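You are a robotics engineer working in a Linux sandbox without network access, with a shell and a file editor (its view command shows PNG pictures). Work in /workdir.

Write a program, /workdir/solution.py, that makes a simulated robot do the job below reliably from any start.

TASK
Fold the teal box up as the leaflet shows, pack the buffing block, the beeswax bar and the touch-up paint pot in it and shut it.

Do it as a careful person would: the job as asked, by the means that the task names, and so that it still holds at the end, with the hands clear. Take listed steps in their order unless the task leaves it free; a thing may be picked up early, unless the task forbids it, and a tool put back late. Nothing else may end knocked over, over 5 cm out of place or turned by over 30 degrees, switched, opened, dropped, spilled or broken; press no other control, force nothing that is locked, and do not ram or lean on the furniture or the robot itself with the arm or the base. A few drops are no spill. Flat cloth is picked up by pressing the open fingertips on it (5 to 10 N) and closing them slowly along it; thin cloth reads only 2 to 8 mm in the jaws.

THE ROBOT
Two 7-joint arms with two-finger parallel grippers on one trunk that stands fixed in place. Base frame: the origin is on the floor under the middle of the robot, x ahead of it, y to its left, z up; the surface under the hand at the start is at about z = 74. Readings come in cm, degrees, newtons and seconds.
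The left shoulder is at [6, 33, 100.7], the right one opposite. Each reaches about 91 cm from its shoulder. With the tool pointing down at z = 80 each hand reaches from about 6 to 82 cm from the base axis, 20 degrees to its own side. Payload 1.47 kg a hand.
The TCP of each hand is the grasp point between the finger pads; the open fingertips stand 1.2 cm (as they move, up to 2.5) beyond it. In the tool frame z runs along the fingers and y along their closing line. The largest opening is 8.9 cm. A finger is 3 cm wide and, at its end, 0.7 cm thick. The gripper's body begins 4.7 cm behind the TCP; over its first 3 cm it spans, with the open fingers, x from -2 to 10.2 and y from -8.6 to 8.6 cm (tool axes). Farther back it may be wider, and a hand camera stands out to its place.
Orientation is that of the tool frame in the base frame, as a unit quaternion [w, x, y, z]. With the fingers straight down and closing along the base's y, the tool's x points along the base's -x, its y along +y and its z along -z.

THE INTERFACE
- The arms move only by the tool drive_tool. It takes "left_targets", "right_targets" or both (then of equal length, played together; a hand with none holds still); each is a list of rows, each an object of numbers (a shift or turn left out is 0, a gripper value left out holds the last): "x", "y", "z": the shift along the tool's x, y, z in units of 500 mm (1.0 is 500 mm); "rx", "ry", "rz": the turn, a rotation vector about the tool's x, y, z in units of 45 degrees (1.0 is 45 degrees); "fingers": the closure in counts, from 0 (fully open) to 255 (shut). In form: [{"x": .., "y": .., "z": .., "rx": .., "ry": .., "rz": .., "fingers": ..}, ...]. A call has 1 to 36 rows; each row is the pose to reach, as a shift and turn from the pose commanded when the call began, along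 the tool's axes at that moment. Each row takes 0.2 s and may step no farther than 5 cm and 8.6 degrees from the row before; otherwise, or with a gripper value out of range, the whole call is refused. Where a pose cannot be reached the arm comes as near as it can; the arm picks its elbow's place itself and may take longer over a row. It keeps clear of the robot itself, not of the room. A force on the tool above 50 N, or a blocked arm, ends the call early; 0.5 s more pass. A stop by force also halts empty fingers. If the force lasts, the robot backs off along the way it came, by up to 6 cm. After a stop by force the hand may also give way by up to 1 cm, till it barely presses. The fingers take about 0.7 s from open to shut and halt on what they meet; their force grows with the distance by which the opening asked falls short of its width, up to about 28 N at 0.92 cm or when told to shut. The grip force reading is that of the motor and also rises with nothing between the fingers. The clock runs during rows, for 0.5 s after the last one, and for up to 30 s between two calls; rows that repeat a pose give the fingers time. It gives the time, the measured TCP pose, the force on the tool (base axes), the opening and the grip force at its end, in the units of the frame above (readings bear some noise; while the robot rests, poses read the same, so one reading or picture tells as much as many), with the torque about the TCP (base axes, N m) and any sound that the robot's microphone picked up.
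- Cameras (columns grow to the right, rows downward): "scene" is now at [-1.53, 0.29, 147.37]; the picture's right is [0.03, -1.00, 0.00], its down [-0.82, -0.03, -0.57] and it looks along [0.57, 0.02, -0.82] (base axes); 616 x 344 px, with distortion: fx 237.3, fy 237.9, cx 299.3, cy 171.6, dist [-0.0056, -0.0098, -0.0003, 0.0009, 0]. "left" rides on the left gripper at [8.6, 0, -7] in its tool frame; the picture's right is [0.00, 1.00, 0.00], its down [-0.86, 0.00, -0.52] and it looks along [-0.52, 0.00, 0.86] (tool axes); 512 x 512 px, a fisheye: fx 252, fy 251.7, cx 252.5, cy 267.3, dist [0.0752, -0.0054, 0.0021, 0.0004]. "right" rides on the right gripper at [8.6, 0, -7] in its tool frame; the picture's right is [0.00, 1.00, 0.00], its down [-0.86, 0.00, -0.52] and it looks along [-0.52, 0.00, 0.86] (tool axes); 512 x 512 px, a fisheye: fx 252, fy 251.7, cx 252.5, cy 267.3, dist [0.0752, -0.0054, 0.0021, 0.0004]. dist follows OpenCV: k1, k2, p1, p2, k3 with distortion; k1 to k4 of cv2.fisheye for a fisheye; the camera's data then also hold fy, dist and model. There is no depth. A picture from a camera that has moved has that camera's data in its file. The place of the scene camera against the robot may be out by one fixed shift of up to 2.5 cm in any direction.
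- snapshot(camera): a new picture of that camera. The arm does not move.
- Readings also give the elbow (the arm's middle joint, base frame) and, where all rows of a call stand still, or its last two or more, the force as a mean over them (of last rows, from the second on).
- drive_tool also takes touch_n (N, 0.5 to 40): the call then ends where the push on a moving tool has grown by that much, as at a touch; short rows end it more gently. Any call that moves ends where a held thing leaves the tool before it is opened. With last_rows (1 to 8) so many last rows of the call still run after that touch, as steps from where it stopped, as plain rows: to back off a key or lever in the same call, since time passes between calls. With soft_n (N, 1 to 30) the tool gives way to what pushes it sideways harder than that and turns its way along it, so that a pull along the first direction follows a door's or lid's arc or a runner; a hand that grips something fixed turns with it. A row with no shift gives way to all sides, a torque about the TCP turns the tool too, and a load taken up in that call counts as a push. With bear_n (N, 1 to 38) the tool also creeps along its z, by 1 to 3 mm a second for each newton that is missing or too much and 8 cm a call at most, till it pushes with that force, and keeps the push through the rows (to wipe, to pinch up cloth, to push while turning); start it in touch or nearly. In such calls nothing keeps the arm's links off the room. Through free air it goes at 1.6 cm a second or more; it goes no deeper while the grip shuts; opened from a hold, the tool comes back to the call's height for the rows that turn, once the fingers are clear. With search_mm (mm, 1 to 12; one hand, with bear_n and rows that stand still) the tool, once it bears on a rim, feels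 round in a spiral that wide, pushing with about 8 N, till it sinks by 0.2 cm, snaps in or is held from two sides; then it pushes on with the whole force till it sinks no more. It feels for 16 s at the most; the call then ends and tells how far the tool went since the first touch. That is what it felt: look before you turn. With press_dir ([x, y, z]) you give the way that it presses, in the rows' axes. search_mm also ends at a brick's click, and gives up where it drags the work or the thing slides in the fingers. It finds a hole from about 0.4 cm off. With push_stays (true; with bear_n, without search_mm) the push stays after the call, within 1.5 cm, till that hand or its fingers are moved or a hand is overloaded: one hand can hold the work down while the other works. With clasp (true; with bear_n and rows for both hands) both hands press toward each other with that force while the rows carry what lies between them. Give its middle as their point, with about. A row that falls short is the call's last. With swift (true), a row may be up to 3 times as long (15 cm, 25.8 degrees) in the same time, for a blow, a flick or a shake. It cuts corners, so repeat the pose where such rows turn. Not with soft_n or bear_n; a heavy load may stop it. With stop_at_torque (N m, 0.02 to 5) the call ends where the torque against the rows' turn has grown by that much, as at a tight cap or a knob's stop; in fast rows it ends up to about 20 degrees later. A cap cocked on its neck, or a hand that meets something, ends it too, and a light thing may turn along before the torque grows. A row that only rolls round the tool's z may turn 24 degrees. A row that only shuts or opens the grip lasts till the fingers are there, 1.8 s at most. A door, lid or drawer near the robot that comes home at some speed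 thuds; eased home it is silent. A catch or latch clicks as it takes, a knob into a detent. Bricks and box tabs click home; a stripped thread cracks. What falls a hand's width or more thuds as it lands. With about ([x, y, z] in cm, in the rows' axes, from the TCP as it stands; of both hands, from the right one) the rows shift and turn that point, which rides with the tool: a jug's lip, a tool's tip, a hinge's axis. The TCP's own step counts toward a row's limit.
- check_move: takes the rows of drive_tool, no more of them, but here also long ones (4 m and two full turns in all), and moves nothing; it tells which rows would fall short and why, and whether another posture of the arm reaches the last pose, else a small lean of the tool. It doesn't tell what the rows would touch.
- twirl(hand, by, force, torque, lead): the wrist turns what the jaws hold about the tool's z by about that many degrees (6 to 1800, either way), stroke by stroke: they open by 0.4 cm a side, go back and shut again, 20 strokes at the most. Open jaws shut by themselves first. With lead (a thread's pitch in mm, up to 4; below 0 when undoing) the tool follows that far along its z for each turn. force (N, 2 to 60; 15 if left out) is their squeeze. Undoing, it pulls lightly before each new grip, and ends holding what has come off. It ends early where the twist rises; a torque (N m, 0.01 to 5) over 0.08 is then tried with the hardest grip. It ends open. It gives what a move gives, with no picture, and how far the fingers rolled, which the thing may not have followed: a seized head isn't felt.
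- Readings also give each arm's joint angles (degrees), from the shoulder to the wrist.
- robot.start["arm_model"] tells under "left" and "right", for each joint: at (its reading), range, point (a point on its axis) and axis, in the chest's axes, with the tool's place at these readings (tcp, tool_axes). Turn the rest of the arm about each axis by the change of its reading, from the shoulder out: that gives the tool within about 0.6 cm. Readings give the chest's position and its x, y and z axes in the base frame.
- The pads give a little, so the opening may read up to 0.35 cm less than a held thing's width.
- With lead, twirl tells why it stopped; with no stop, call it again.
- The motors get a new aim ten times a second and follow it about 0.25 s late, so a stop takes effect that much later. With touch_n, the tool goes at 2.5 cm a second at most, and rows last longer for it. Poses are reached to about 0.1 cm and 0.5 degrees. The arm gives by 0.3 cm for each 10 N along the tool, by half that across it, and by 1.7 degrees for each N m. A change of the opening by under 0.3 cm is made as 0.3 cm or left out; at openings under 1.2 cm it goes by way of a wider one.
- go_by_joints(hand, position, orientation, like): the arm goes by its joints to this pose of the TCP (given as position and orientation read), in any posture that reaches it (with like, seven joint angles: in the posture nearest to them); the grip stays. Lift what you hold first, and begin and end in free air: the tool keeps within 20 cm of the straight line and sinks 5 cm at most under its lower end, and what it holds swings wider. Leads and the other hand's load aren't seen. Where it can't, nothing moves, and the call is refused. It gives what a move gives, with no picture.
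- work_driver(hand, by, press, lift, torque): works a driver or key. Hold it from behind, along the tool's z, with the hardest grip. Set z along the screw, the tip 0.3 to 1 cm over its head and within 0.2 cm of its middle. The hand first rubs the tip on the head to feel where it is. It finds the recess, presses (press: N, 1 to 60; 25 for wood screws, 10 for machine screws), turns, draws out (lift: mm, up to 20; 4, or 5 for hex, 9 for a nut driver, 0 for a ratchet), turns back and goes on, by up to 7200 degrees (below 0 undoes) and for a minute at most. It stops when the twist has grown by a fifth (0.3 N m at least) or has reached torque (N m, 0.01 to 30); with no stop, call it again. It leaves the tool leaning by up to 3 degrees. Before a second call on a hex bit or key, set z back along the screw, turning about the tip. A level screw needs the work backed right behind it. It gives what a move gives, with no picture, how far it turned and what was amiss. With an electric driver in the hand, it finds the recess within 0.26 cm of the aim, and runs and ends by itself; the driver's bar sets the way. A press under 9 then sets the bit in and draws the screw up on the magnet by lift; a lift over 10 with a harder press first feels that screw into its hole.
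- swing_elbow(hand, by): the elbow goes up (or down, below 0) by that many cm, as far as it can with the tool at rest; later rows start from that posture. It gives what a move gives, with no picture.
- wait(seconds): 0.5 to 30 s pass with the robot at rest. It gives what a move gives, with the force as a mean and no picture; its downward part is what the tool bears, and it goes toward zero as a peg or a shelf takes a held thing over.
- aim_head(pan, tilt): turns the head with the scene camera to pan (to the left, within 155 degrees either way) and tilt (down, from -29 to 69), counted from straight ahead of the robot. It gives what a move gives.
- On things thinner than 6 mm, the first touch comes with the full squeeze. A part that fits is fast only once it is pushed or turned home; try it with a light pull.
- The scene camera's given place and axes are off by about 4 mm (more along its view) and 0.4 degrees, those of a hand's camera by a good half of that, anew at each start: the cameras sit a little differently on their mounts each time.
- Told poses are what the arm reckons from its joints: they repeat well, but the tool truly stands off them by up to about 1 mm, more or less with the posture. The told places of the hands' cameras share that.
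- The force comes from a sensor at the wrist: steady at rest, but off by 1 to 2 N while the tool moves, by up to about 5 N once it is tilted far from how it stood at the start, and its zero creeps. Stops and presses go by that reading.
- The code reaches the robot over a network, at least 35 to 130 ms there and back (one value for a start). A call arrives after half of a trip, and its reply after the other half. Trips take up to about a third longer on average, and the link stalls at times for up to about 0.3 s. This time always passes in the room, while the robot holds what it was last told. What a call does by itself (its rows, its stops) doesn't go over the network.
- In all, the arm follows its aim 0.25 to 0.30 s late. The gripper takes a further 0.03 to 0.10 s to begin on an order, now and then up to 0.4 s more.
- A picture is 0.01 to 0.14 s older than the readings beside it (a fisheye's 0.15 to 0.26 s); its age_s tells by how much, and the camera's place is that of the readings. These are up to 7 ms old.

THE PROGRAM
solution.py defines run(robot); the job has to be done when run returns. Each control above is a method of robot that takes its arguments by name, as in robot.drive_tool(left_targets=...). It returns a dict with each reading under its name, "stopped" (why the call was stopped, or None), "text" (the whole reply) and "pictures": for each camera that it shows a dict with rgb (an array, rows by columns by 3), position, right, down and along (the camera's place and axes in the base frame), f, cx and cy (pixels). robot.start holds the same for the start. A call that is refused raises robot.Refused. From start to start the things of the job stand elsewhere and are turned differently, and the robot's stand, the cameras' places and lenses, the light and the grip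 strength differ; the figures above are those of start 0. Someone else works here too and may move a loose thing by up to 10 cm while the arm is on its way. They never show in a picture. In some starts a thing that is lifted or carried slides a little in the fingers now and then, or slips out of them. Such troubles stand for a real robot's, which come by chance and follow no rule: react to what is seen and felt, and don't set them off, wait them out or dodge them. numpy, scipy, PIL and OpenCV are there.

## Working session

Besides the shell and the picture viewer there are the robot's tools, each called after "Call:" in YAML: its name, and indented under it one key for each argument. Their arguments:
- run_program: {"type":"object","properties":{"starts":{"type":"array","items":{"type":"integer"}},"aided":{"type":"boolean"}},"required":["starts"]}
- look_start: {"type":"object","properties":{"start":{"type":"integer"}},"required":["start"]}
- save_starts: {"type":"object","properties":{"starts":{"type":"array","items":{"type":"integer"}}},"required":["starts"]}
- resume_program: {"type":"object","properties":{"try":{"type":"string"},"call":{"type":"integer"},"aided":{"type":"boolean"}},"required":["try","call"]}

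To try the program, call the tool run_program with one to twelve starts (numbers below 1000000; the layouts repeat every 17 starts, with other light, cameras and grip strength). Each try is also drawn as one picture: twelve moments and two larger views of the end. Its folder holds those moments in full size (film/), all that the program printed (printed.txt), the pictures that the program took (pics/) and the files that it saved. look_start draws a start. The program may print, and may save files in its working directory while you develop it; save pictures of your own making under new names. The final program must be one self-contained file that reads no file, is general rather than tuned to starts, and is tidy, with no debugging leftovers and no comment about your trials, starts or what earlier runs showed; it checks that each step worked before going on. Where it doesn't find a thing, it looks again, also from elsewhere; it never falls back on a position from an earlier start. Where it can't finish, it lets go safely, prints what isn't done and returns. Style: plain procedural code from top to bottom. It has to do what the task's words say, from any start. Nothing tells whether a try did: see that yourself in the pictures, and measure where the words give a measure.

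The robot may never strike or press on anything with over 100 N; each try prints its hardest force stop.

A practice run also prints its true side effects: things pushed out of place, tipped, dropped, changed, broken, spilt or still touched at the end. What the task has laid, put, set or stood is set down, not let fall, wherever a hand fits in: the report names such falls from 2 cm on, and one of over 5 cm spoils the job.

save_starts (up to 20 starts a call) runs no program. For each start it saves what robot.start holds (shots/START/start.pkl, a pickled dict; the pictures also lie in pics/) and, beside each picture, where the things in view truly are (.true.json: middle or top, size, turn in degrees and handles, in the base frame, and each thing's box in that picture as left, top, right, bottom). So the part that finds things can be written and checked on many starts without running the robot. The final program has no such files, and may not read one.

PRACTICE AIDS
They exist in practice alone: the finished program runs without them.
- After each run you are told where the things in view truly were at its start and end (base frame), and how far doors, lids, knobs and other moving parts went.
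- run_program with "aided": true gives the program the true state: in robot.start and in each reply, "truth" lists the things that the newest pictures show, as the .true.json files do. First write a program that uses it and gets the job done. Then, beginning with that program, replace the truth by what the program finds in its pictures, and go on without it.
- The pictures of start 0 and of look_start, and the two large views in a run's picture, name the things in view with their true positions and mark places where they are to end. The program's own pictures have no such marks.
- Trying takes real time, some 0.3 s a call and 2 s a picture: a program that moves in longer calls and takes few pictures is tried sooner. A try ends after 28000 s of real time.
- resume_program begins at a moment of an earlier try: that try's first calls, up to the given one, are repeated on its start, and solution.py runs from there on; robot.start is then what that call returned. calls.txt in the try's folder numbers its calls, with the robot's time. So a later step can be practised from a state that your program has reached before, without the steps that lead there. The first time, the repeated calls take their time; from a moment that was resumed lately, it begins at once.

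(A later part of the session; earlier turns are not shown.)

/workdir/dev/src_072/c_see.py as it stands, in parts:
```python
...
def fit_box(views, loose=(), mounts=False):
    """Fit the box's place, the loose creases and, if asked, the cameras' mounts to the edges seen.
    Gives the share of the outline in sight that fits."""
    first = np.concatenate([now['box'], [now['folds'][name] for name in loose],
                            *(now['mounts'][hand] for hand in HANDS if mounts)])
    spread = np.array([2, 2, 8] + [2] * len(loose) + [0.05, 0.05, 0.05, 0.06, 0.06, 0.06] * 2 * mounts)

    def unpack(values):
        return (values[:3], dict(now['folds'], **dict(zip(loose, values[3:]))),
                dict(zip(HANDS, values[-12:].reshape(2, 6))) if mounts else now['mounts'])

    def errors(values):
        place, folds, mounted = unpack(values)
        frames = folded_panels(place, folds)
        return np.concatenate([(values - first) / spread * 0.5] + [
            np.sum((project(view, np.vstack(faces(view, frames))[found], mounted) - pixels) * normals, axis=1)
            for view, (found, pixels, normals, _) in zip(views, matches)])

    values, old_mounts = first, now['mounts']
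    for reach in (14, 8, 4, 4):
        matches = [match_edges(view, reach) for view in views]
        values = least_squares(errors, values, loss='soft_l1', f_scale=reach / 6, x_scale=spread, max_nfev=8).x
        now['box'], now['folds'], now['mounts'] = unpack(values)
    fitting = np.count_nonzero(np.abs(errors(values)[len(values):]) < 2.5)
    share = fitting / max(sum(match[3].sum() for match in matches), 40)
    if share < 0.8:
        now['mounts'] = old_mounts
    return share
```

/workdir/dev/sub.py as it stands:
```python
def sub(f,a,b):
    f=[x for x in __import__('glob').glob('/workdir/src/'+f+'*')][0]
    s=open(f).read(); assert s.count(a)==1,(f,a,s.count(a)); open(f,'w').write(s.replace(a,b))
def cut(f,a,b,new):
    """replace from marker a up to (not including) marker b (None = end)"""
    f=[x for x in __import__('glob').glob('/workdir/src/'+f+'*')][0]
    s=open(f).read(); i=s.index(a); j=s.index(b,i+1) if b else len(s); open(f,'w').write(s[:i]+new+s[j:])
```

```bash
cd /workdir; python3 - <<'E'
exec(open('dev/sub.py').read())
sub('c_see',"""        values = least_squares(errors, values, loss='soft_l1', f_scale=reach / 6, x_scale=spread, max_nfev=8).x""","""        values = least_squares(errors, values, bounds=(first - bounds, first + bounds), loss='soft_l1',
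                               f_scale=reach / 6, x_scale=spread, max_nfev=8).x""")
sub('c_see',"""    spread = np.array([2, 2, 8] + [2] * len(loose) + [0.05, 0.05, 0.05, 0.06, 0.06, 0.06] * 2 * mounts)
""","""    spread = np.array([2, 2, 8] + [2] * len(loose) + [0.05, 0.05, 0.05, 0.06, 0.06, 0.06] * 2 * mounts)
    bounds = np.array([8, 8, 30] + [10] * len(loose) + [1.2] * 12 * mounts)
""")
E
python3 dev/mk2.py 0:; sed -i "s/usual={/usual={'zz':0,/; s/or any(float(re.search(r'(look|found) (\[\\\\d.\]+)',x)\[2\])<0.85/or any(float(re.search(r'(look|found) ([\\\\d.]+)',x)[2])<0.8/" dev/brief.py; grep -n "0.8" dev/brief.py | cut -c1-150
```

```text
13:            odd=len(looks)>usual or any(float(re.search(r'(look|found) ([\d.]+)',x)[2])<0.8 for x in looks) or any(('!' in x and 'click' not in x a
```

Call:
run_program:
  starts: [14,15,16,8]
  aided: true

```text
start 14: the program ran to its end; ended at 132 s after 78 calls; force stops 0; side effects: none; picture: runs/082_start14/film.png
truly, at the start (base frame, cm): teal box middle [62.3, 22.2, 74.1], turned -28.0 degrees; buffing block middle [42.5, -21.7, 75.9], turned -15.0 degrees; teal box inside top [62.4, 22.3, 74.3], turned -28.0 degrees; beeswax bar middle [43.8, -13.9, 75.9], turned -4.0 degrees; touch-up paint pot middle [45.1, -6.0, 76.1], turned -10.0 degrees; teal box left front ear middle [47.9, 18.5, 74.1], turned to -0.0 degrees (shut 90.0, open 0.0); teal box left side middle [52.6, 27.4, 74.1], turned to 0.0 degrees (shut 90.0, open 0.0); teal box wall top middle [56.5, 11.1, 74.1], turned to -0.0 degrees (shut 90.0, open 0.0); teal box front wall middle [57.7, 13.5, 74.1], turned to -0.0 degrees (shut 90.0, open 0.0); teal box inner wall middle [55.2, 8.7, 74.1], turned to 0.0 degrees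 (shut 90.0, open 0.0); small goods board middle [43.8, -13.9, 74.4], turned -10.0 degrees; teal box left back ear middle [57.2, 36.0, 74.1], turned to 0.0 degrees (shut 90.0, open 0.0); teal box back wall middle [66.9, 30.9, 74.1], turned to -0.0 degrees (shut 90.0, open 0.0); teal box right front ear middle [67.4, 8.2, 74.1], turned to -0.0 degrees (shut 90.0, open 0.0); teal box right side middle [72.1, 17.0, 74.1], turned to 0.0 degrees (shut 90.0, open 0.0); teal box left lid wing middle [62.6, 44.0, 74.1], turned to 0.0 degrees (shut 90.0, open 0.0)
truly, at the end (base frame, cm): teal box middle [62.4, 22.2, 74.1], turned -28.0 degrees; buffing block middle [42.5, -21.7, 75.9], turned -15.0 degrees; teal box inside top [62.5, 22.3, 74.3], turned -28.0 degrees; beeswax bar middle [43.8, -13.9, 75.9], turned -4.0 degrees; touch-up paint pot middle [45.1, -6.0, 76.1], turned -10.0 degrees; small goods board middle [43.8, -13.9, 74.4], turned -10.0 degrees; teal box left side middle [52.6, 27.4, 74.2], turned to 0.0 degrees (shut 90.0, open 0.0); teal box left front ear middle [47.9, 18.5, 74.2], turned to -0.0 degrees (shut 90.0, open 0.0); teal box left back ear middle [57.2, 36.0, 74.2], turned to 0.0 degrees (shut 90.0, open 0.0); teal box front wall middle [57.8, 13.5, 74.1], turned to -0.0 degrees (shut 90.0, open 0.0); teal box wall top middle [56.5, 11.1, 74.1], turned to -0.0 degrees (shut 90.0, open 0.0); teal box inner wall middle [55.2, 8.7, 74.1], turned to -0.0 degrees (shut 90.0, open 0.0); teal box back wall middle [67.0, 30.9, 74.1], turned to 0.0 degrees (shut 90.0, open 0.0); teal box left lid wing middle [62.6, 44.0, 74.1], turned to 0.0 degrees (shut 90.0, open 0.0); teal box right side middle [72.2, 17.0, 74.2], turned to 0.0 degrees (shut 90.0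, open 0.0); teal box right front ear middle [67.5, 8.2, 74.2], turned to -0.0 degrees (shut 90.0, open 0.0)
truly, parts that move: teal box left front ear turns from 90 (shut) to 0 (open) degrees: -0 at the start, -0 to -0 on the way, -0 at the end; teal box left side turns from 90 (shut) to 0 (open) degrees: 0 at the start, 0 to 0 on the way, 0 at the end; teal box wall top turns from 90 (shut) to 0 (open) degrees: -0 at the start, -0 to -0 on the way, -0 at the end; teal box front wall turns from 90 (shut) to 0 (open) degrees: -0 at the start, -0 to -0 on the way, -0 at the end; teal box inner wall turns from 90 (shut) to 0 (open) degrees: 0 at the start, 0 to 0 on the way, -0 at the end; teal box left back ear turns from 90 (shut) to 0 (open) degrees: 0 at the start, 0 to 0 on the way, 0 at the end; teal box back wall turns from 90 (shut) to 0 (open) degrees: -0 at the start, -0 to -0 on the way, 0 at the end; teal box right front ear turns from 90 (shut) to 0 (open) degrees: -0 at the start, -0 to -0 on the way, -0 at the end

start 15: the program ran to its end; ended at 699 s after 311 calls; force stops 0; side effects: none; picture: runs/082_start15/film.png
truly, at the start (base frame, cm): teal box middle [43.1, 10.7, 74.1], turned -49.0 degrees; buffing block middle [35.0, -23.9, 75.9], turned -56.0 degrees; teal box inside top [43.2, 10.8, 74.3], turned -49.0 degrees; beeswax bar middle [41.2, -18.8, 75.9], turned -45.0 degrees; touch-up paint pot middle [47.3, -13.7, 76.1], turned -51.0 degrees; small goods board middle [41.2, -18.8, 74.4], turned -51.0 degrees; teal box right side middle [50.4, 2.4, 74.1], turned to 0.0 degrees (shut 90.0, open 0.0); teal box back wall middle [50.5, 17.2, 74.1], turned to -0.0 degrees (shut 90.0, open 0.0); teal box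 front wall middle [35.7, 4.3, 74.1], turned to -0.0 degrees (shut 90.0, open 0.0); teal box right back ear middle [57.7, 8.8, 74.1], turned to 0.0 degrees (shut 90.0, open 0.0); teal box right front ear middle [42.8, -4.2, 74.1], turned to -0.0 degrees (shut 90.0, open 0.0); teal box wall top middle [33.6, 2.5, 74.1], turned to -0.0 degrees (shut 90.0, open 0.0); teal box left side middle [35.8, 19.1, 74.1], turned to 0.0 degrees (shut 90.0, open 0.0); teal box inner wall middle [31.6, 0.7, 74.1], turned to 0.0 degrees (shut 90.0, open 0.0); teal box left back ear middle [43.2, 25.5, 74.1], turned to 0.0 degrees (shut 90.0, open 0.0); teal box left front ear middle [28.3, 12.5, 74.1], turned to -0.0 degrees (shut 90.0, open 0.0)
truly, at the end (base frame, cm): teal box wall top middle [40.0, 8.4, 79.0], turned to 84.9 degrees (shut 90.0, open 0.0); teal box lid middle [40.1, 16.2, 78.8], turned to 93.9 degrees (shut 90.0, open 0.0); teal box inner wall middle [40.0, 8.8, 76.6], turned to 94.2 degrees (shut 90.0, open 0.0); teal box lid flap middle [40.0, 9.2, 76.7], turned to 85.8 degrees (shut 90.0, open 0.0); teal box front wall middle [40.0, 8.0, 76.6], turned to 89.4 degrees (shut 90.0, open 0.0); teal box right side middle [48.7, 15.3, 76.6], turned to 91.4 degrees (shut 90.0, open 0.0); teal box left side middle [31.4, 15.6, 76.6], turned to 90.0 degrees (shut 90.0, open 0.0); teal box back wall middle [40.2, 23.0, 76.6], turned to 87.5 degrees (shut 90.0, open 0.0); small goods board middle [41.2, -18.8, 74.4], turned -51.0 degrees; care kit box leaflet middle [83.8, 4.6, 87.3], turned -99.0 degrees
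truly, parts that move: teal box right side turns from 90 (shut) to 0 (open) degrees: 0 at the start, -0.1 to 153.1 on the way, 91.4 at the end; teal box back wall turns from 90 (shut) to 0 (open) degrees: -0 at the start, -0.3 to 90.6 on the way, 87.5 at the end; teal box front wall turns from 90 (shut) to 0 (open) degrees: -0 at the start, -0 to 90.5 on the way, 89.4 at the end; teal box right back ear turns from 90 (shut) to 0 (open) degrees: 0 at the start, -53.8 to 172 on the way, 89.5 at the end; teal box right front ear turns from 90 (shut) to 0 (open) degrees: -0 at the start, -53.9 to 172 on the way, 89.6 at the end; teal box wall top turns from 90 (shut) to 0 (open) degrees: -0 at the start, -0 to 98.5 on the way, 84.9 at the end; teal box left side turns from 90 (shut) to 0 (open) degrees: 0 at the start, -0.1 to 150 on the way, 90 at the end; teal box inner wall turns from 90 (shut) to 0 (open) degrees: 0 at the start, 0 to 109.7 on the way, 94.2 at the end

start 16: the program ran to its end; ended at 739 s after 331 calls; force stops 0; side effects: none; picture: runs/082_start16/film.png
truly, at the start (base frame, cm): teal box middle [52.5, 18.8, 74.1], turned -101.0 degrees; buffing block middle [67.0, -27.2, 75.9], turned 18.0 degrees; teal box inside top [52.7, 18.7, 74.3], turned -101.0 degrees; beeswax bar middle [63.9, -19.8, 75.9], turned 29.0 degrees; touch-up paint pot middle [60.8, -12.4, 76.1], turned 23.0 degrees; teal box front wall middle [42.9, 20.6, 74.1], turned to -0.0 degrees (shut 90.0, open 0.0); teal box wall top middle [40.2, 21.2, 74.1], turned to -0.0 degrees (shut 90.0, open 0.0); teal box right front ear middle [40.6, 9.8, 74.1], turned to -0.0 degrees (shut 90.0, open 0.0); teal box inner wall middle [37.6, 21.7, 74.1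], turned to 0.0 degrees (shut 90.0, open 0.0); teal box right side middle [50.4, 7.9, 74.1], turned to 0.0 degrees (shut 90.0, open 0.0); teal box left front ear middle [44.8, 31.5, 74.1], turned to -0.0 degrees (shut 90.0, open 0.0); teal box left side middle [54.7, 29.6, 74.1], turned to 0.0 degrees (shut 90.0, open 0.0); teal box back wall middle [62.2, 16.9, 74.1], turned to -0.0 degrees (shut 90.0, open 0.0); teal box right back ear middle [60.0, 6.1, 74.1], turned to 0.0 degrees (shut 90.0, open 0.0); teal box left back ear middle [64.2, 27.7, 74.1], turned to 0.0 degrees (shut 90.0, open 0.0); small goods board middle [63.9, -19.8, 74.4], turned 23.0 degrees
truly, at the end (base frame, cm): teal box wall top middle [40.0, 8.5, 79.0], turned to 85.1 degrees (shut 90.0, open 0.0); teal box lid middle [40.0, 16.3, 78.9], turned to 93.3 degrees (shut 90.0, open 0.0); teal box lid flap middle [40.0, 9.3, 76.8], turned to 86.4 degrees (shut 90.0, open 0.0); teal box inner wall middle [40.0, 8.9, 76.6], turned to 94.1 degrees (shut 90.0, open 0.0); teal box front wall middle [40.0, 8.2, 76.6], turned to 89.4 degrees (shut 90.0, open 0.0); teal box left side middle [31.4, 15.7, 76.6], turned to 91.4 degrees (shut 90.0, open 0.0); teal box right side middle [48.6, 15.6, 76.6], turned to 90.4 degrees (shut 90.0, open 0.0); teal box back wall middle [40.0, 23.1, 76.6], turned to 87.5 degrees (shut 90.0, open 0.0); small goods board middle [63.9, -19.8, 74.4], turned 23.0 degrees
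truly, parts that move: teal box front wall turns from 90 (shut) to 0 (open) degrees: -0 at the start, -0 to 90.5 on the way, 89.4 at the end; teal box wall top turns from 90 (shut) to 0 (open) degrees: -0 at the start, -0 to 98.8 on the way, 85.1 at the end; teal box right front ear turns from 90 (shut) to 0 (open) degrees: -0 at the start, -45.2 to 169.5 on the way, 89.6 at the end; teal box inner wall turns from 90 (shut) to 0 (open) degrees: 0 at the start, -0.1 to 109.3 on the way, 94.1 at the end; teal box right side turns from 90 (shut) to 0 (open) degrees: 0 at the start, -0.1 to 150.7 on the way, 90.4 at the end; teal box left front ear turns from 90 (shut) to 0 (open) degrees: -0 at the start, -55.6 to 171.3 on the way, 89.6 at the end; teal box left side turns from 90 (shut) to 0 (open) degrees: 0 at the start, -0.1 to 153.7 on the way, 91.4 at the end; teal box back wall turns from 90 (shut) to 0 (open) degrees: -0 at the start, -0.5 to 90.6 on the way, 87.5 at the end

start 8: the program ran to its end; ended at 714 s after 316 calls; force stops 0; side effects: none; picture: runs/082_start8/film.png
truly, at the start (base frame, cm): teal box middle [49.1, 13.9, 74.1], turned 24.0 degrees; buffing block middle [29.2, -27.9, 75.9], turned -76.0 degrees; teal box inside top [49.1, 14.1, 74.3], turned 24.0 degrees; beeswax bar middle [36.7, -25.3, 75.9], turned -65.0 degrees; touch-up paint pot middle [44.3, -22.6, 76.1], turned -71.0 degrees; teal box left side middle [39.0, 9.5, 74.1], turned to 0.0 degrees (shut 90.0, open 0.0); teal box back wall middle [45.2, 22.9, 74.1], turned to -0.0 degrees (shut 90.0, open 0.0); small goods board middle [36.7, -25.3, 74.4], turned -71.0 degrees; teal box left back ear middle [35.1, 18.4, 74.1], turned to 0.0 degrees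 (shut 90.0, open 0.0); teal box front wall middle [53.1, 4.9, 74.1], turned to -0.0 degrees (shut 90.0, open 0.0); teal box left front ear middle [43.0, 0.3, 74.1], turned to -0.0 degrees (shut 90.0, open 0.0); teal box right side middle [59.3, 18.4, 74.1], turned to 0.0 degrees (shut 90.0, open 0.0); teal box wall top middle [54.2, 2.4, 74.1], turned to -0.0 degrees (shut 90.0, open 0.0); teal box lid middle [41.5, 31.4, 74.1], turned to 0.0 degrees (shut 90.0, open 0.0); teal box right back ear middle [55.3, 27.3, 74.1], turned to 0.0 degrees (shut 90.0, open 0.0); teal box left lid wing middle [32.2, 27.7, 74.1], turned to 0.0 degrees (shut 90.0, open 0.0)
truly, at the end (base frame, cm): teal box wall top middle [40.0, 8.4, 79.0], turned to 85.4 degrees (shut 90.0, open 0.0); teal box lid middle [40.0, 16.2, 78.8], turned to 93.6 degrees (shut 90.0, open 0.0); teal box lid flap middle [40.0, 9.2, 76.7], turned to 86.1 degrees (shut 90.0, open 0.0); teal box inner wall middle [40.0, 8.8, 76.6], turned to 93.7 degrees (shut 90.0, open 0.0); teal box front wall middle [40.0, 8.0, 76.6], turned to 89.4 degrees (shut 90.0, open 0.0); teal box left side middle [31.4, 15.4, 76.6], turned to 90.9 degrees (shut 90.0, open 0.0); teal box right side middle [48.6, 15.5, 76.6], turned to 90.2 degrees (shut 90.0, open 0.0); teal box back wall middle [40.0, 23.0, 76.6], turned to 87.5 degrees (shut 90.0, open 0.0); small goods board middle [36.7, -25.3, 74.4], turned -71.0 degrees
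truly, parts that move: teal box left side turns from 90 (shut) to 0 (open) degrees: 0 at the start, -0.1 to 151.5 on the way, 90.9 at the end; teal box back wall turns from 90 (shut) to 0 (open) degrees: -0 at the start, -0.2 to 90.6 on the way, 87.5 at the end; teal box left back ear turns from 90 (shut) to 0 (open) degrees: 0 at the start, -48.2 to 172 on the way, 89.5 at the end; teal box front wall turns from 90 (shut) to 0 (open) degrees: -0 at the start, -0 to 90.6 on the way, 89.4 at the end; teal box left front ear turns from 90 (shut) to 0 (open) degrees: -0 at the start, -48.2 to 167.9 on the way, 89.6 at the end; teal box right side turns from 90 (shut) to 0 (open) degrees: 0 at the start, 0 to 150.3 on the way, 90.2 at the end; teal box wall top turns from 90 (shut) to 0 (open) degrees: -0 at the start, -0 to 98.5 on the way, 85.4 at the end; teal box lid turns from 90 (shut) to 0 (open) degrees: 0 at the start, -13.1 to 93.6 on the way, 93.6 at the end
```

```bash
cd /workdir; dev/brief.py 4
```

```text
#### 082_start8
    room 18.5 76.0 -14.8 {'pot': '(44.2,-22.8,0.0)', 'bar': '(36.7,-25.4,116.0)', 'ock': '(29.1,-28.1,103.5)'}
== 25 survey( (49,14,24) elbow=-44
316 look 0.98 BW~87/88 LID~90/94 FL~89/86 LB=90 RB=89 BW=88 LID=94 FL=86
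marks 1@25 2@42 3@58 4@74 5@91 6@108 7@123 8@159 9@187 10@203 11@214 12@232 13@245 14@292 15@316
#### 082_start14
    room 29.0 85.0 2.2 {'bar': '(43.7,-13.7,175.5)', 'ock': '(42.5,-21.6,166.0)', 'pot': '(45.1,-5.8,0.0)'}
== 26 survey( (62,22,-28) elbow=-44
moving the blank: a pose is out of reach
 43 found 0.98 (62.4,22.1,-28.3)
   ! 44 right hand out of reach: row 10 (row 10: the arm is stretched; short by 3.1 cm and 1.0 degrees) (0,-0,0) (0,0,0)
moving the blank: a pose is out of reach
 48 found 0.98 (62.4,22.1,-28.3)
   ! 49 right hand out of reach: row 10 (row 10: the arm is stretched; short by 3.2 cm and 1.0 degrees) (0,0,-0) (0,0,0)
moving the blank: a pose is out of reach
 53 found 0.98 (62.4,22.1,-28.3)
   ! 54 right hand out of reach: row 10 (row 10: the arm is stretched; short by 3.2 cm and 1.0 degrees) (-0,-0,0) (0,0,0)
moving the blank: a pose is out of reach
 58 found 0.98 (62.4,22.1,-28.3)
   ! 59 right hand out of reach: row 10 (row 10: the arm is stretched; short by 3.2 cm and 1.0 degrees) (0,-0,0) (-0,0,0)
moving the blank: a pose is out of reach
 63 found 0.99 (62.4,22.1,-28.3)
   ! 64 right hand out of reach: row 10 (row 10: the arm is stretched; short by 3.2 cm and 1.0 degrees) (0,-0,-0) (0,0,0)
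moving the blank: a pose is out of reach
 68 found 0.98 (62.4,22.1,-28.3)
   ! 69 right hand out of reach: row 10 (row 10: the arm is stretched; short by 3.1 cm and 1.0 degrees) (0,-0,0) (-0,0,0)
moving the blank: a pose is out of reach
 73 found 0.98 (62.4,22.1,-28.3)
   ! 74 right hand out of reach: row 10 (row 10: the arm is stretched; short by 3.1 cm and 1.0 degrees) (-0,-0,0) (0,0,0)
moving the blank: a pose is out of reach
 78 found 0.98 (62.4,22.1,-28.3)
FAILED 78 Trouble('the blank could not be laid straight') ['lay_blank_straight']
[[0.8, -15.3, 1.2, 115.4, 14.5, 79.9, 89.5], [21.4, -11.4, -3.2, 111.7, 9.4, 76.8, 106.5]]
marks 1@26
#### 082_start15
    room 19.0 71.5 -6.1 {'bar': '(41.0,-19.2,134.0)', 'pot': '(47.2,-14.1,0.0)', 'ock': '(34.8,-24.2,124.5)'}
== 23 survey( (43,11,-49) elbow=-44
== 39 lay_bla (39,16,-82) elbow=-44
311 look 0.96 BW~87/88 LID~91/94 FL~89/86 LB=89 RB=90 BW=88 LID=94 FL=86
marks 1@23 2@39 3@55 4@71 5@89 6@106 7@121 8@157 9@184 10@200 11@211 12@229 13@242 14@288 15@311
#### 082_start16
    room 29.0 80.5 -4.2 {'bar': '(63.8,-19.5,28.5)', 'pot': '(60.8,-12.2,0.0)', 'ock': '(66.8,-26.9,18.5)'}
== 25 survey( (53,19,-101) elbow=-44
== 59 lay_bla (44,16,-82) elbow=-45
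188 look 0.78  WT=84 IW=95
206 look 0.78 LW~106/103 LW=103
== 206 move_bo (35,16,-81)
331 look 0.99 BW~87/88 LID~90/93 FL~89/86 RB=89 BW=88 LID=93 FL=86
marks 1@25 2@59 3@76 4@93 5@111 6@129 7@144 8@178 9@206 10@222 11@233 12@250 13@263 14@308 15@331
```

```bash
cd /workdir && wc -l src/* && ls runs | tail -8
```

```text
   80 src/a_head.py
  134 src/b_move.py
   45 src/c_goods.py
   89 src/c_look.py
  190 src/c_see.py
   90 src/d_place.py
  249 src/e_fold.py
  209 src/f_pack.py
   46 src/g_run.py
 1132 total
081_start11
081_start12
081_start13
081_start9
082_start14
082_start15
082_start16
082_start8
```

```bash
cd /workdir && cat src/a_head* src/b_move*
```

```text
"""Fold the teal mailer box, pack the three goods in it and shut it.

Lengths are in cm and angles in degrees. The box frame has its origin on the table
under the middle of the box's base, x along the front wall to the right and y toward the lid.
"""
import re

import cv2
import numpy as np
from scipy.optimize import least_squares
from scipy.spatial.transform import Rotation

HANDS = ('left', 'right')
SIDE = {'left': -1, 'right': 1}
OTHER = {'left': 'right', 'right': 'left'}
ELBOW_OUT = {'left': 20, 'right': 5}
CARD = 0.3
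BOARD = 0.9
MIDDLE = np.array([0, 6.25, 0])

# The right half of the flat blank: parent panel, a point of the crease, the way outward, outline.
HALF_BLANK = {
    'base': (None, (0, 0), (0, 1), [(8.65, -7.4), (8.65, 7.4)]),
    'front wall': ('base', (0, -7.4), (0, -1), [(8.65, -12.2), (8.65, -7.4)]),
    'wall top': ('front wall', (0, -12.2), (0, -1), [(8.2, -12.87), (8.2, -12.2)]),
    'inner wall': ('wall top', (0, -12.87), (0, -1), [(8.2, -17.5), (8.2, -12.87)]),
    'back wall': ('base', (0, 7.4), (0, 1), [(8.65, 7.4), (8.65, 12.2)]),
    'lid': ('back wall', (0, 12.2), (0, 1), [(8.2, 12.2), (8.2, 26.05)]),
    'flap': ('lid', (0, 26.05), (0, 1), [(7.7, 26.05), (6.6, 30)]),
    '* side': ('base', (8.65, 0), (1, 0), [(8.65, -7.07), (13.45, -7.07), (13.45, 7.07), (8.65, 7.07)]),
    '* front ear': ('* side', (0, -7.07), (0, -1),
                    [(8.9, -12.95), (12.4, -12.95), (13.3, -11.5), (13.3, -7.07), (8.9, -7.07)]),
    '* back ear': ('* side', (0, 7.07), (0, 1), [(8.9, 7.07), (13.3, 7.07), (13.3, 11), (12.4, 12.5), (8.9, 12.5)]),
    '* wing': ('lid', (8.2, 0), (1, 0),
               [(8.2, 12.45), (9, 12.8), (10.3, 13.9), (11.4, 15.3), (12.2, 16.9), (12.2, 23.7), (8.2, 25.3)]),
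}

# Length, width and height of each good, and its place in the box.
GOODS = {
    'buffing block': (6.8, 4.2, 2.0, (-3.2, 2.4)),
    'touch-up paint pot': (4.2, 4.2, 2.5, (4.0, 2.4)),
    'beeswax bar': (7.0, 3.2, 2.0, (1.2, -2.7)),
}

# What the program knows: the robot's last reply, the poses commanded, the box and its creases.
now = {}


class Trouble(Exception):
    """A step did not work."""


def cos(degrees):
    return np.cos(np.radians(degrees))


def sin(degrees):
    return np.sin(np.radians(degrees))


def wrap(degrees, period=360):
    return (degrees + period / 2) % period - period / 2


def turn(vector):
    """Rotation matrix of a rotation vector in degrees."""
    return Rotation.from_rotvec(vector, degrees=True).as_matrix()


def to_base(points, place=None):
    """Points of the box frame in the base frame; place is the box's x, y and yaw."""
    x, y, yaw = now['box'] if place is None else place
    return np.asarray(points, float) @ turn([0, 0, yaw]).T + [x, y, now['table']]


def to_box(points):
    x, y, yaw = now['box']
    return (np.asarray(points, float) - [x, y, now['table']]) @ turn([0, 0, yaw])


# ---------------------------------------------------------------- moving
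# A pose is [x, y, z, heading, lean x, lean y, gap] in the base frame: the place of the TCP, the way the
# camera sticks out, how far the hand leans over from upright, and the opening of the fingers.

def attitude(pose):
    return turn([-pose[5], pose[4], 0]) @ turn([0, 0, pose[3]]) @ np.diag([1, -1, -1])


def measured(hand):
    reply = now['reply']
    rotation = Rotation.from_quat(np.roll(reply[hand + '_orientation'], -1)).as_matrix()
    up = -rotation[:, 2]
    level = np.hypot(up[0], up[1]) + 1e-9
    lean = up[:2] / level * np.degrees(np.arctan2(level, up[2]))
    ahead = turn([lean[1], -lean[0], 0]) @ rotation[:, 0]
    heading = np.degrees(np.arctan2(ahead[1], ahead[0]))
    return np.array([*reply[hand + '_position'], heading, *lean, now['pose'][hand][6]])


def finger_reach(gap):
    """How far the fingertips stand beyond the TCP."""
    return np.sqrt(30.25 - (gap / 2 - 0.8) ** 2) - 2.941


def tip(x, y, z, heading, lean=(0, 0), gap=0.0, spot=(0, 0), place=None):
    """The pose that puts the fingertips, or a spot beside their middle, on a point of the box frame."""
    yaw = (now['box'] if place is None else place)[2]
    pose = np.array([0, 0, 0, wrap(heading + yaw), *(turn([0, 0, yaw])[:2, :2] @ lean), gap])
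    pose[:3] = to_base([x, y, z], place) - attitude(pose) @ [*spot, finger_reach(gap)]
    return pose


def felt_tip(hand):
    """Where the fingertips are, in the box frame."""
    pose = measured(hand)
    return to_box(pose[:3] + attitude(pose)[:, 2] * finger_reach(opening(hand)))


def felt_force(hand):
    return np.array(now['reply'][hand + '_wrist_force']) @ turn([0, 0, now['box'][2]])


def opening(hand):
    return now['reply'][hand + '_opening']


def shifted(hand, x=0.0, y=0.0, z=0.0, gap=None):
    """The commanded pose, shifted along the box's axes."""
    pose = now['pose'][hand].copy()
    pose[:3] += turn([0, 0, now['box'][2]]) @ [x, y, z]
    pose[6] = pose[6] if gap is None else gap
    return pose


def row(start, pose):
    axes = attitude(start)
    shift = (pose[:3] - start[:3]) @ axes / 50
    twist = Rotation.from_matrix(axes.T @ attitude(pose)).as_rotvec(degrees=True) / 45
    values = [*shift, *twist, np.clip(255 * (1 - pose[6] / 8.87), 0, 255)]
    return dict(zip(('x', 'y', 'z', 'rx', 'ry', 'rz', 'fingers'), map(float, values)))


def move(paths, step=4.0, loaded=False, **options):
    """Take one hand or both through their lists of poses, by at most step cm a row; loaded, if a good is carried.
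    Tells whether they got to the end, which they do not if a touch was asked for and felt."""
    rows = {hand: [] for hand in paths}
    for poses in zip(*paths.values()):
        starts = [(rows[hand] or [now['pose'][hand]])[-1] for hand in paths]
        count = max(max(np.linalg.norm(way[:3]) / step, (abs(way[3]) + np.linalg.norm(way[4:6])) / 8, 1)
                    for way in np.subtract(poses, starts))
        for hand, start, pose in zip(paths, starts, poses):
            rows[hand] += list(np.linspace([*start[:6], pose[6]], pose, int(np.ceil(count)) + 1)[1:])
    while any(rows.values()):
        targets = {hand + '_targets': [row(now['pose'][hand], pose) for pose in rows[hand][:36]] for hand in paths}
        reply = now['reply'] = now['robot'].drive_tool(**targets, **options)
        now['clicks'] += reply['text'].count('click')
        for hand in paths:
            now['pose'][hand] = rows[hand][:36][-1]
        if 'out of reach' in reply['text']:
            now['pose'].update({hand: measured(hand) for hand in paths})
            raise Trouble('a pose is out of reach')
        if reply['stopped']:
            intended, now['pose'] = now['pose'], {hand: measured(hand) for hand in HANDS}
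            let_go = re.search(r'row (\d+).*left the tool', reply['text'])
            if let_go and loaded:
                raise Trouble('it slipped out of the fingers')
            if let_go:
                # Card slipping off the fingers stops the call and relaxes both arms, so both take up their poses again.
                rest = {hand: rows[hand][int(let_go[1]) - 1:] for hand in paths}
                count = max(map(len, rest.values()))
                return move({hand: rest.get(hand, [intended[hand]] * count) for hand in HANDS}, step, **options)
            if 'touch_n' in options:
                return False
            raise Trouble('a hand met something')
        rows = {hand: rows[hand][36:] for hand in paths}
    return True


def pause(seconds):
    now['reply'] = now['robot'].wait(seconds=seconds)


def take_posture(hand, pose, twist):
    """Go to a pose by the joints, with the elbow up, the third joint near twist and the wrist far from its limits."""
    swing = SIDE[hand] * np.degrees(np.arctan2(pose[1] + 33 * SIDE[hand], pose[0] - 6))
    beyond = np.hypot(pose[1] + 33 * SIDE[hand], pose[0] - 6) - 45
    like = [swing - twist, 1.8 * beyond, twist, 120 - 2 * beyond, 0, 60, swing - SIDE[hand] * pose[3]]
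    now['reply'] = now['robot'].go_by_joints(
        hand=hand, position=pose[:3].tolist(), like=list(map(float, like)),
        orientation=np.roll(Rotation.from_matrix(attitude(pose)).as_quat(), 1).tolist())
    now['pose'][hand] = measured(hand)


def raise_hands(height):
    """Let go of what the fingers hold, and lift the fingertips straight up to at least that height."""
    holding = [hand for hand in HANDS if opening(hand) > now['pose'][hand][6] + 0.15]
    if holding:
        move({hand: [shifted(hand, gap=min(opening(hand) + 2.5, 8.87))] * 3 for hand in holding})
    tips = {hand: to_box(pose[:3] + attitude(pose)[:, 2] * finger_reach(pose[6])) for hand, pose in now['pose'].items()}
    move({hand: [shifted(hand, z=height - tips[hand][2])] for hand in HANDS if tips[hand][2] < height - 1}, step=3)


def hold_down(hand, x, y, heading, lean, force=28):
    """Press the card onto the table with the shut fingers, braced against a push from the side they lean away from."""
    move({hand: [tip(x, y, z, heading, lean) for z in (12, 1.2)]})
    wanted = felt_force(hand) + force * np.array([*np.sign(lean) * 0.2, 1])
    for _ in range(7):
        excess = felt_force(hand) - wanted
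        if np.abs(excess).max() < 2.5:
            break
        move({hand: [shifted(hand, *excess * 0.045)]}, step=0.4)
    if excess[2] < -force / 2:
        raise Trouble('there is nothing to press on')
```

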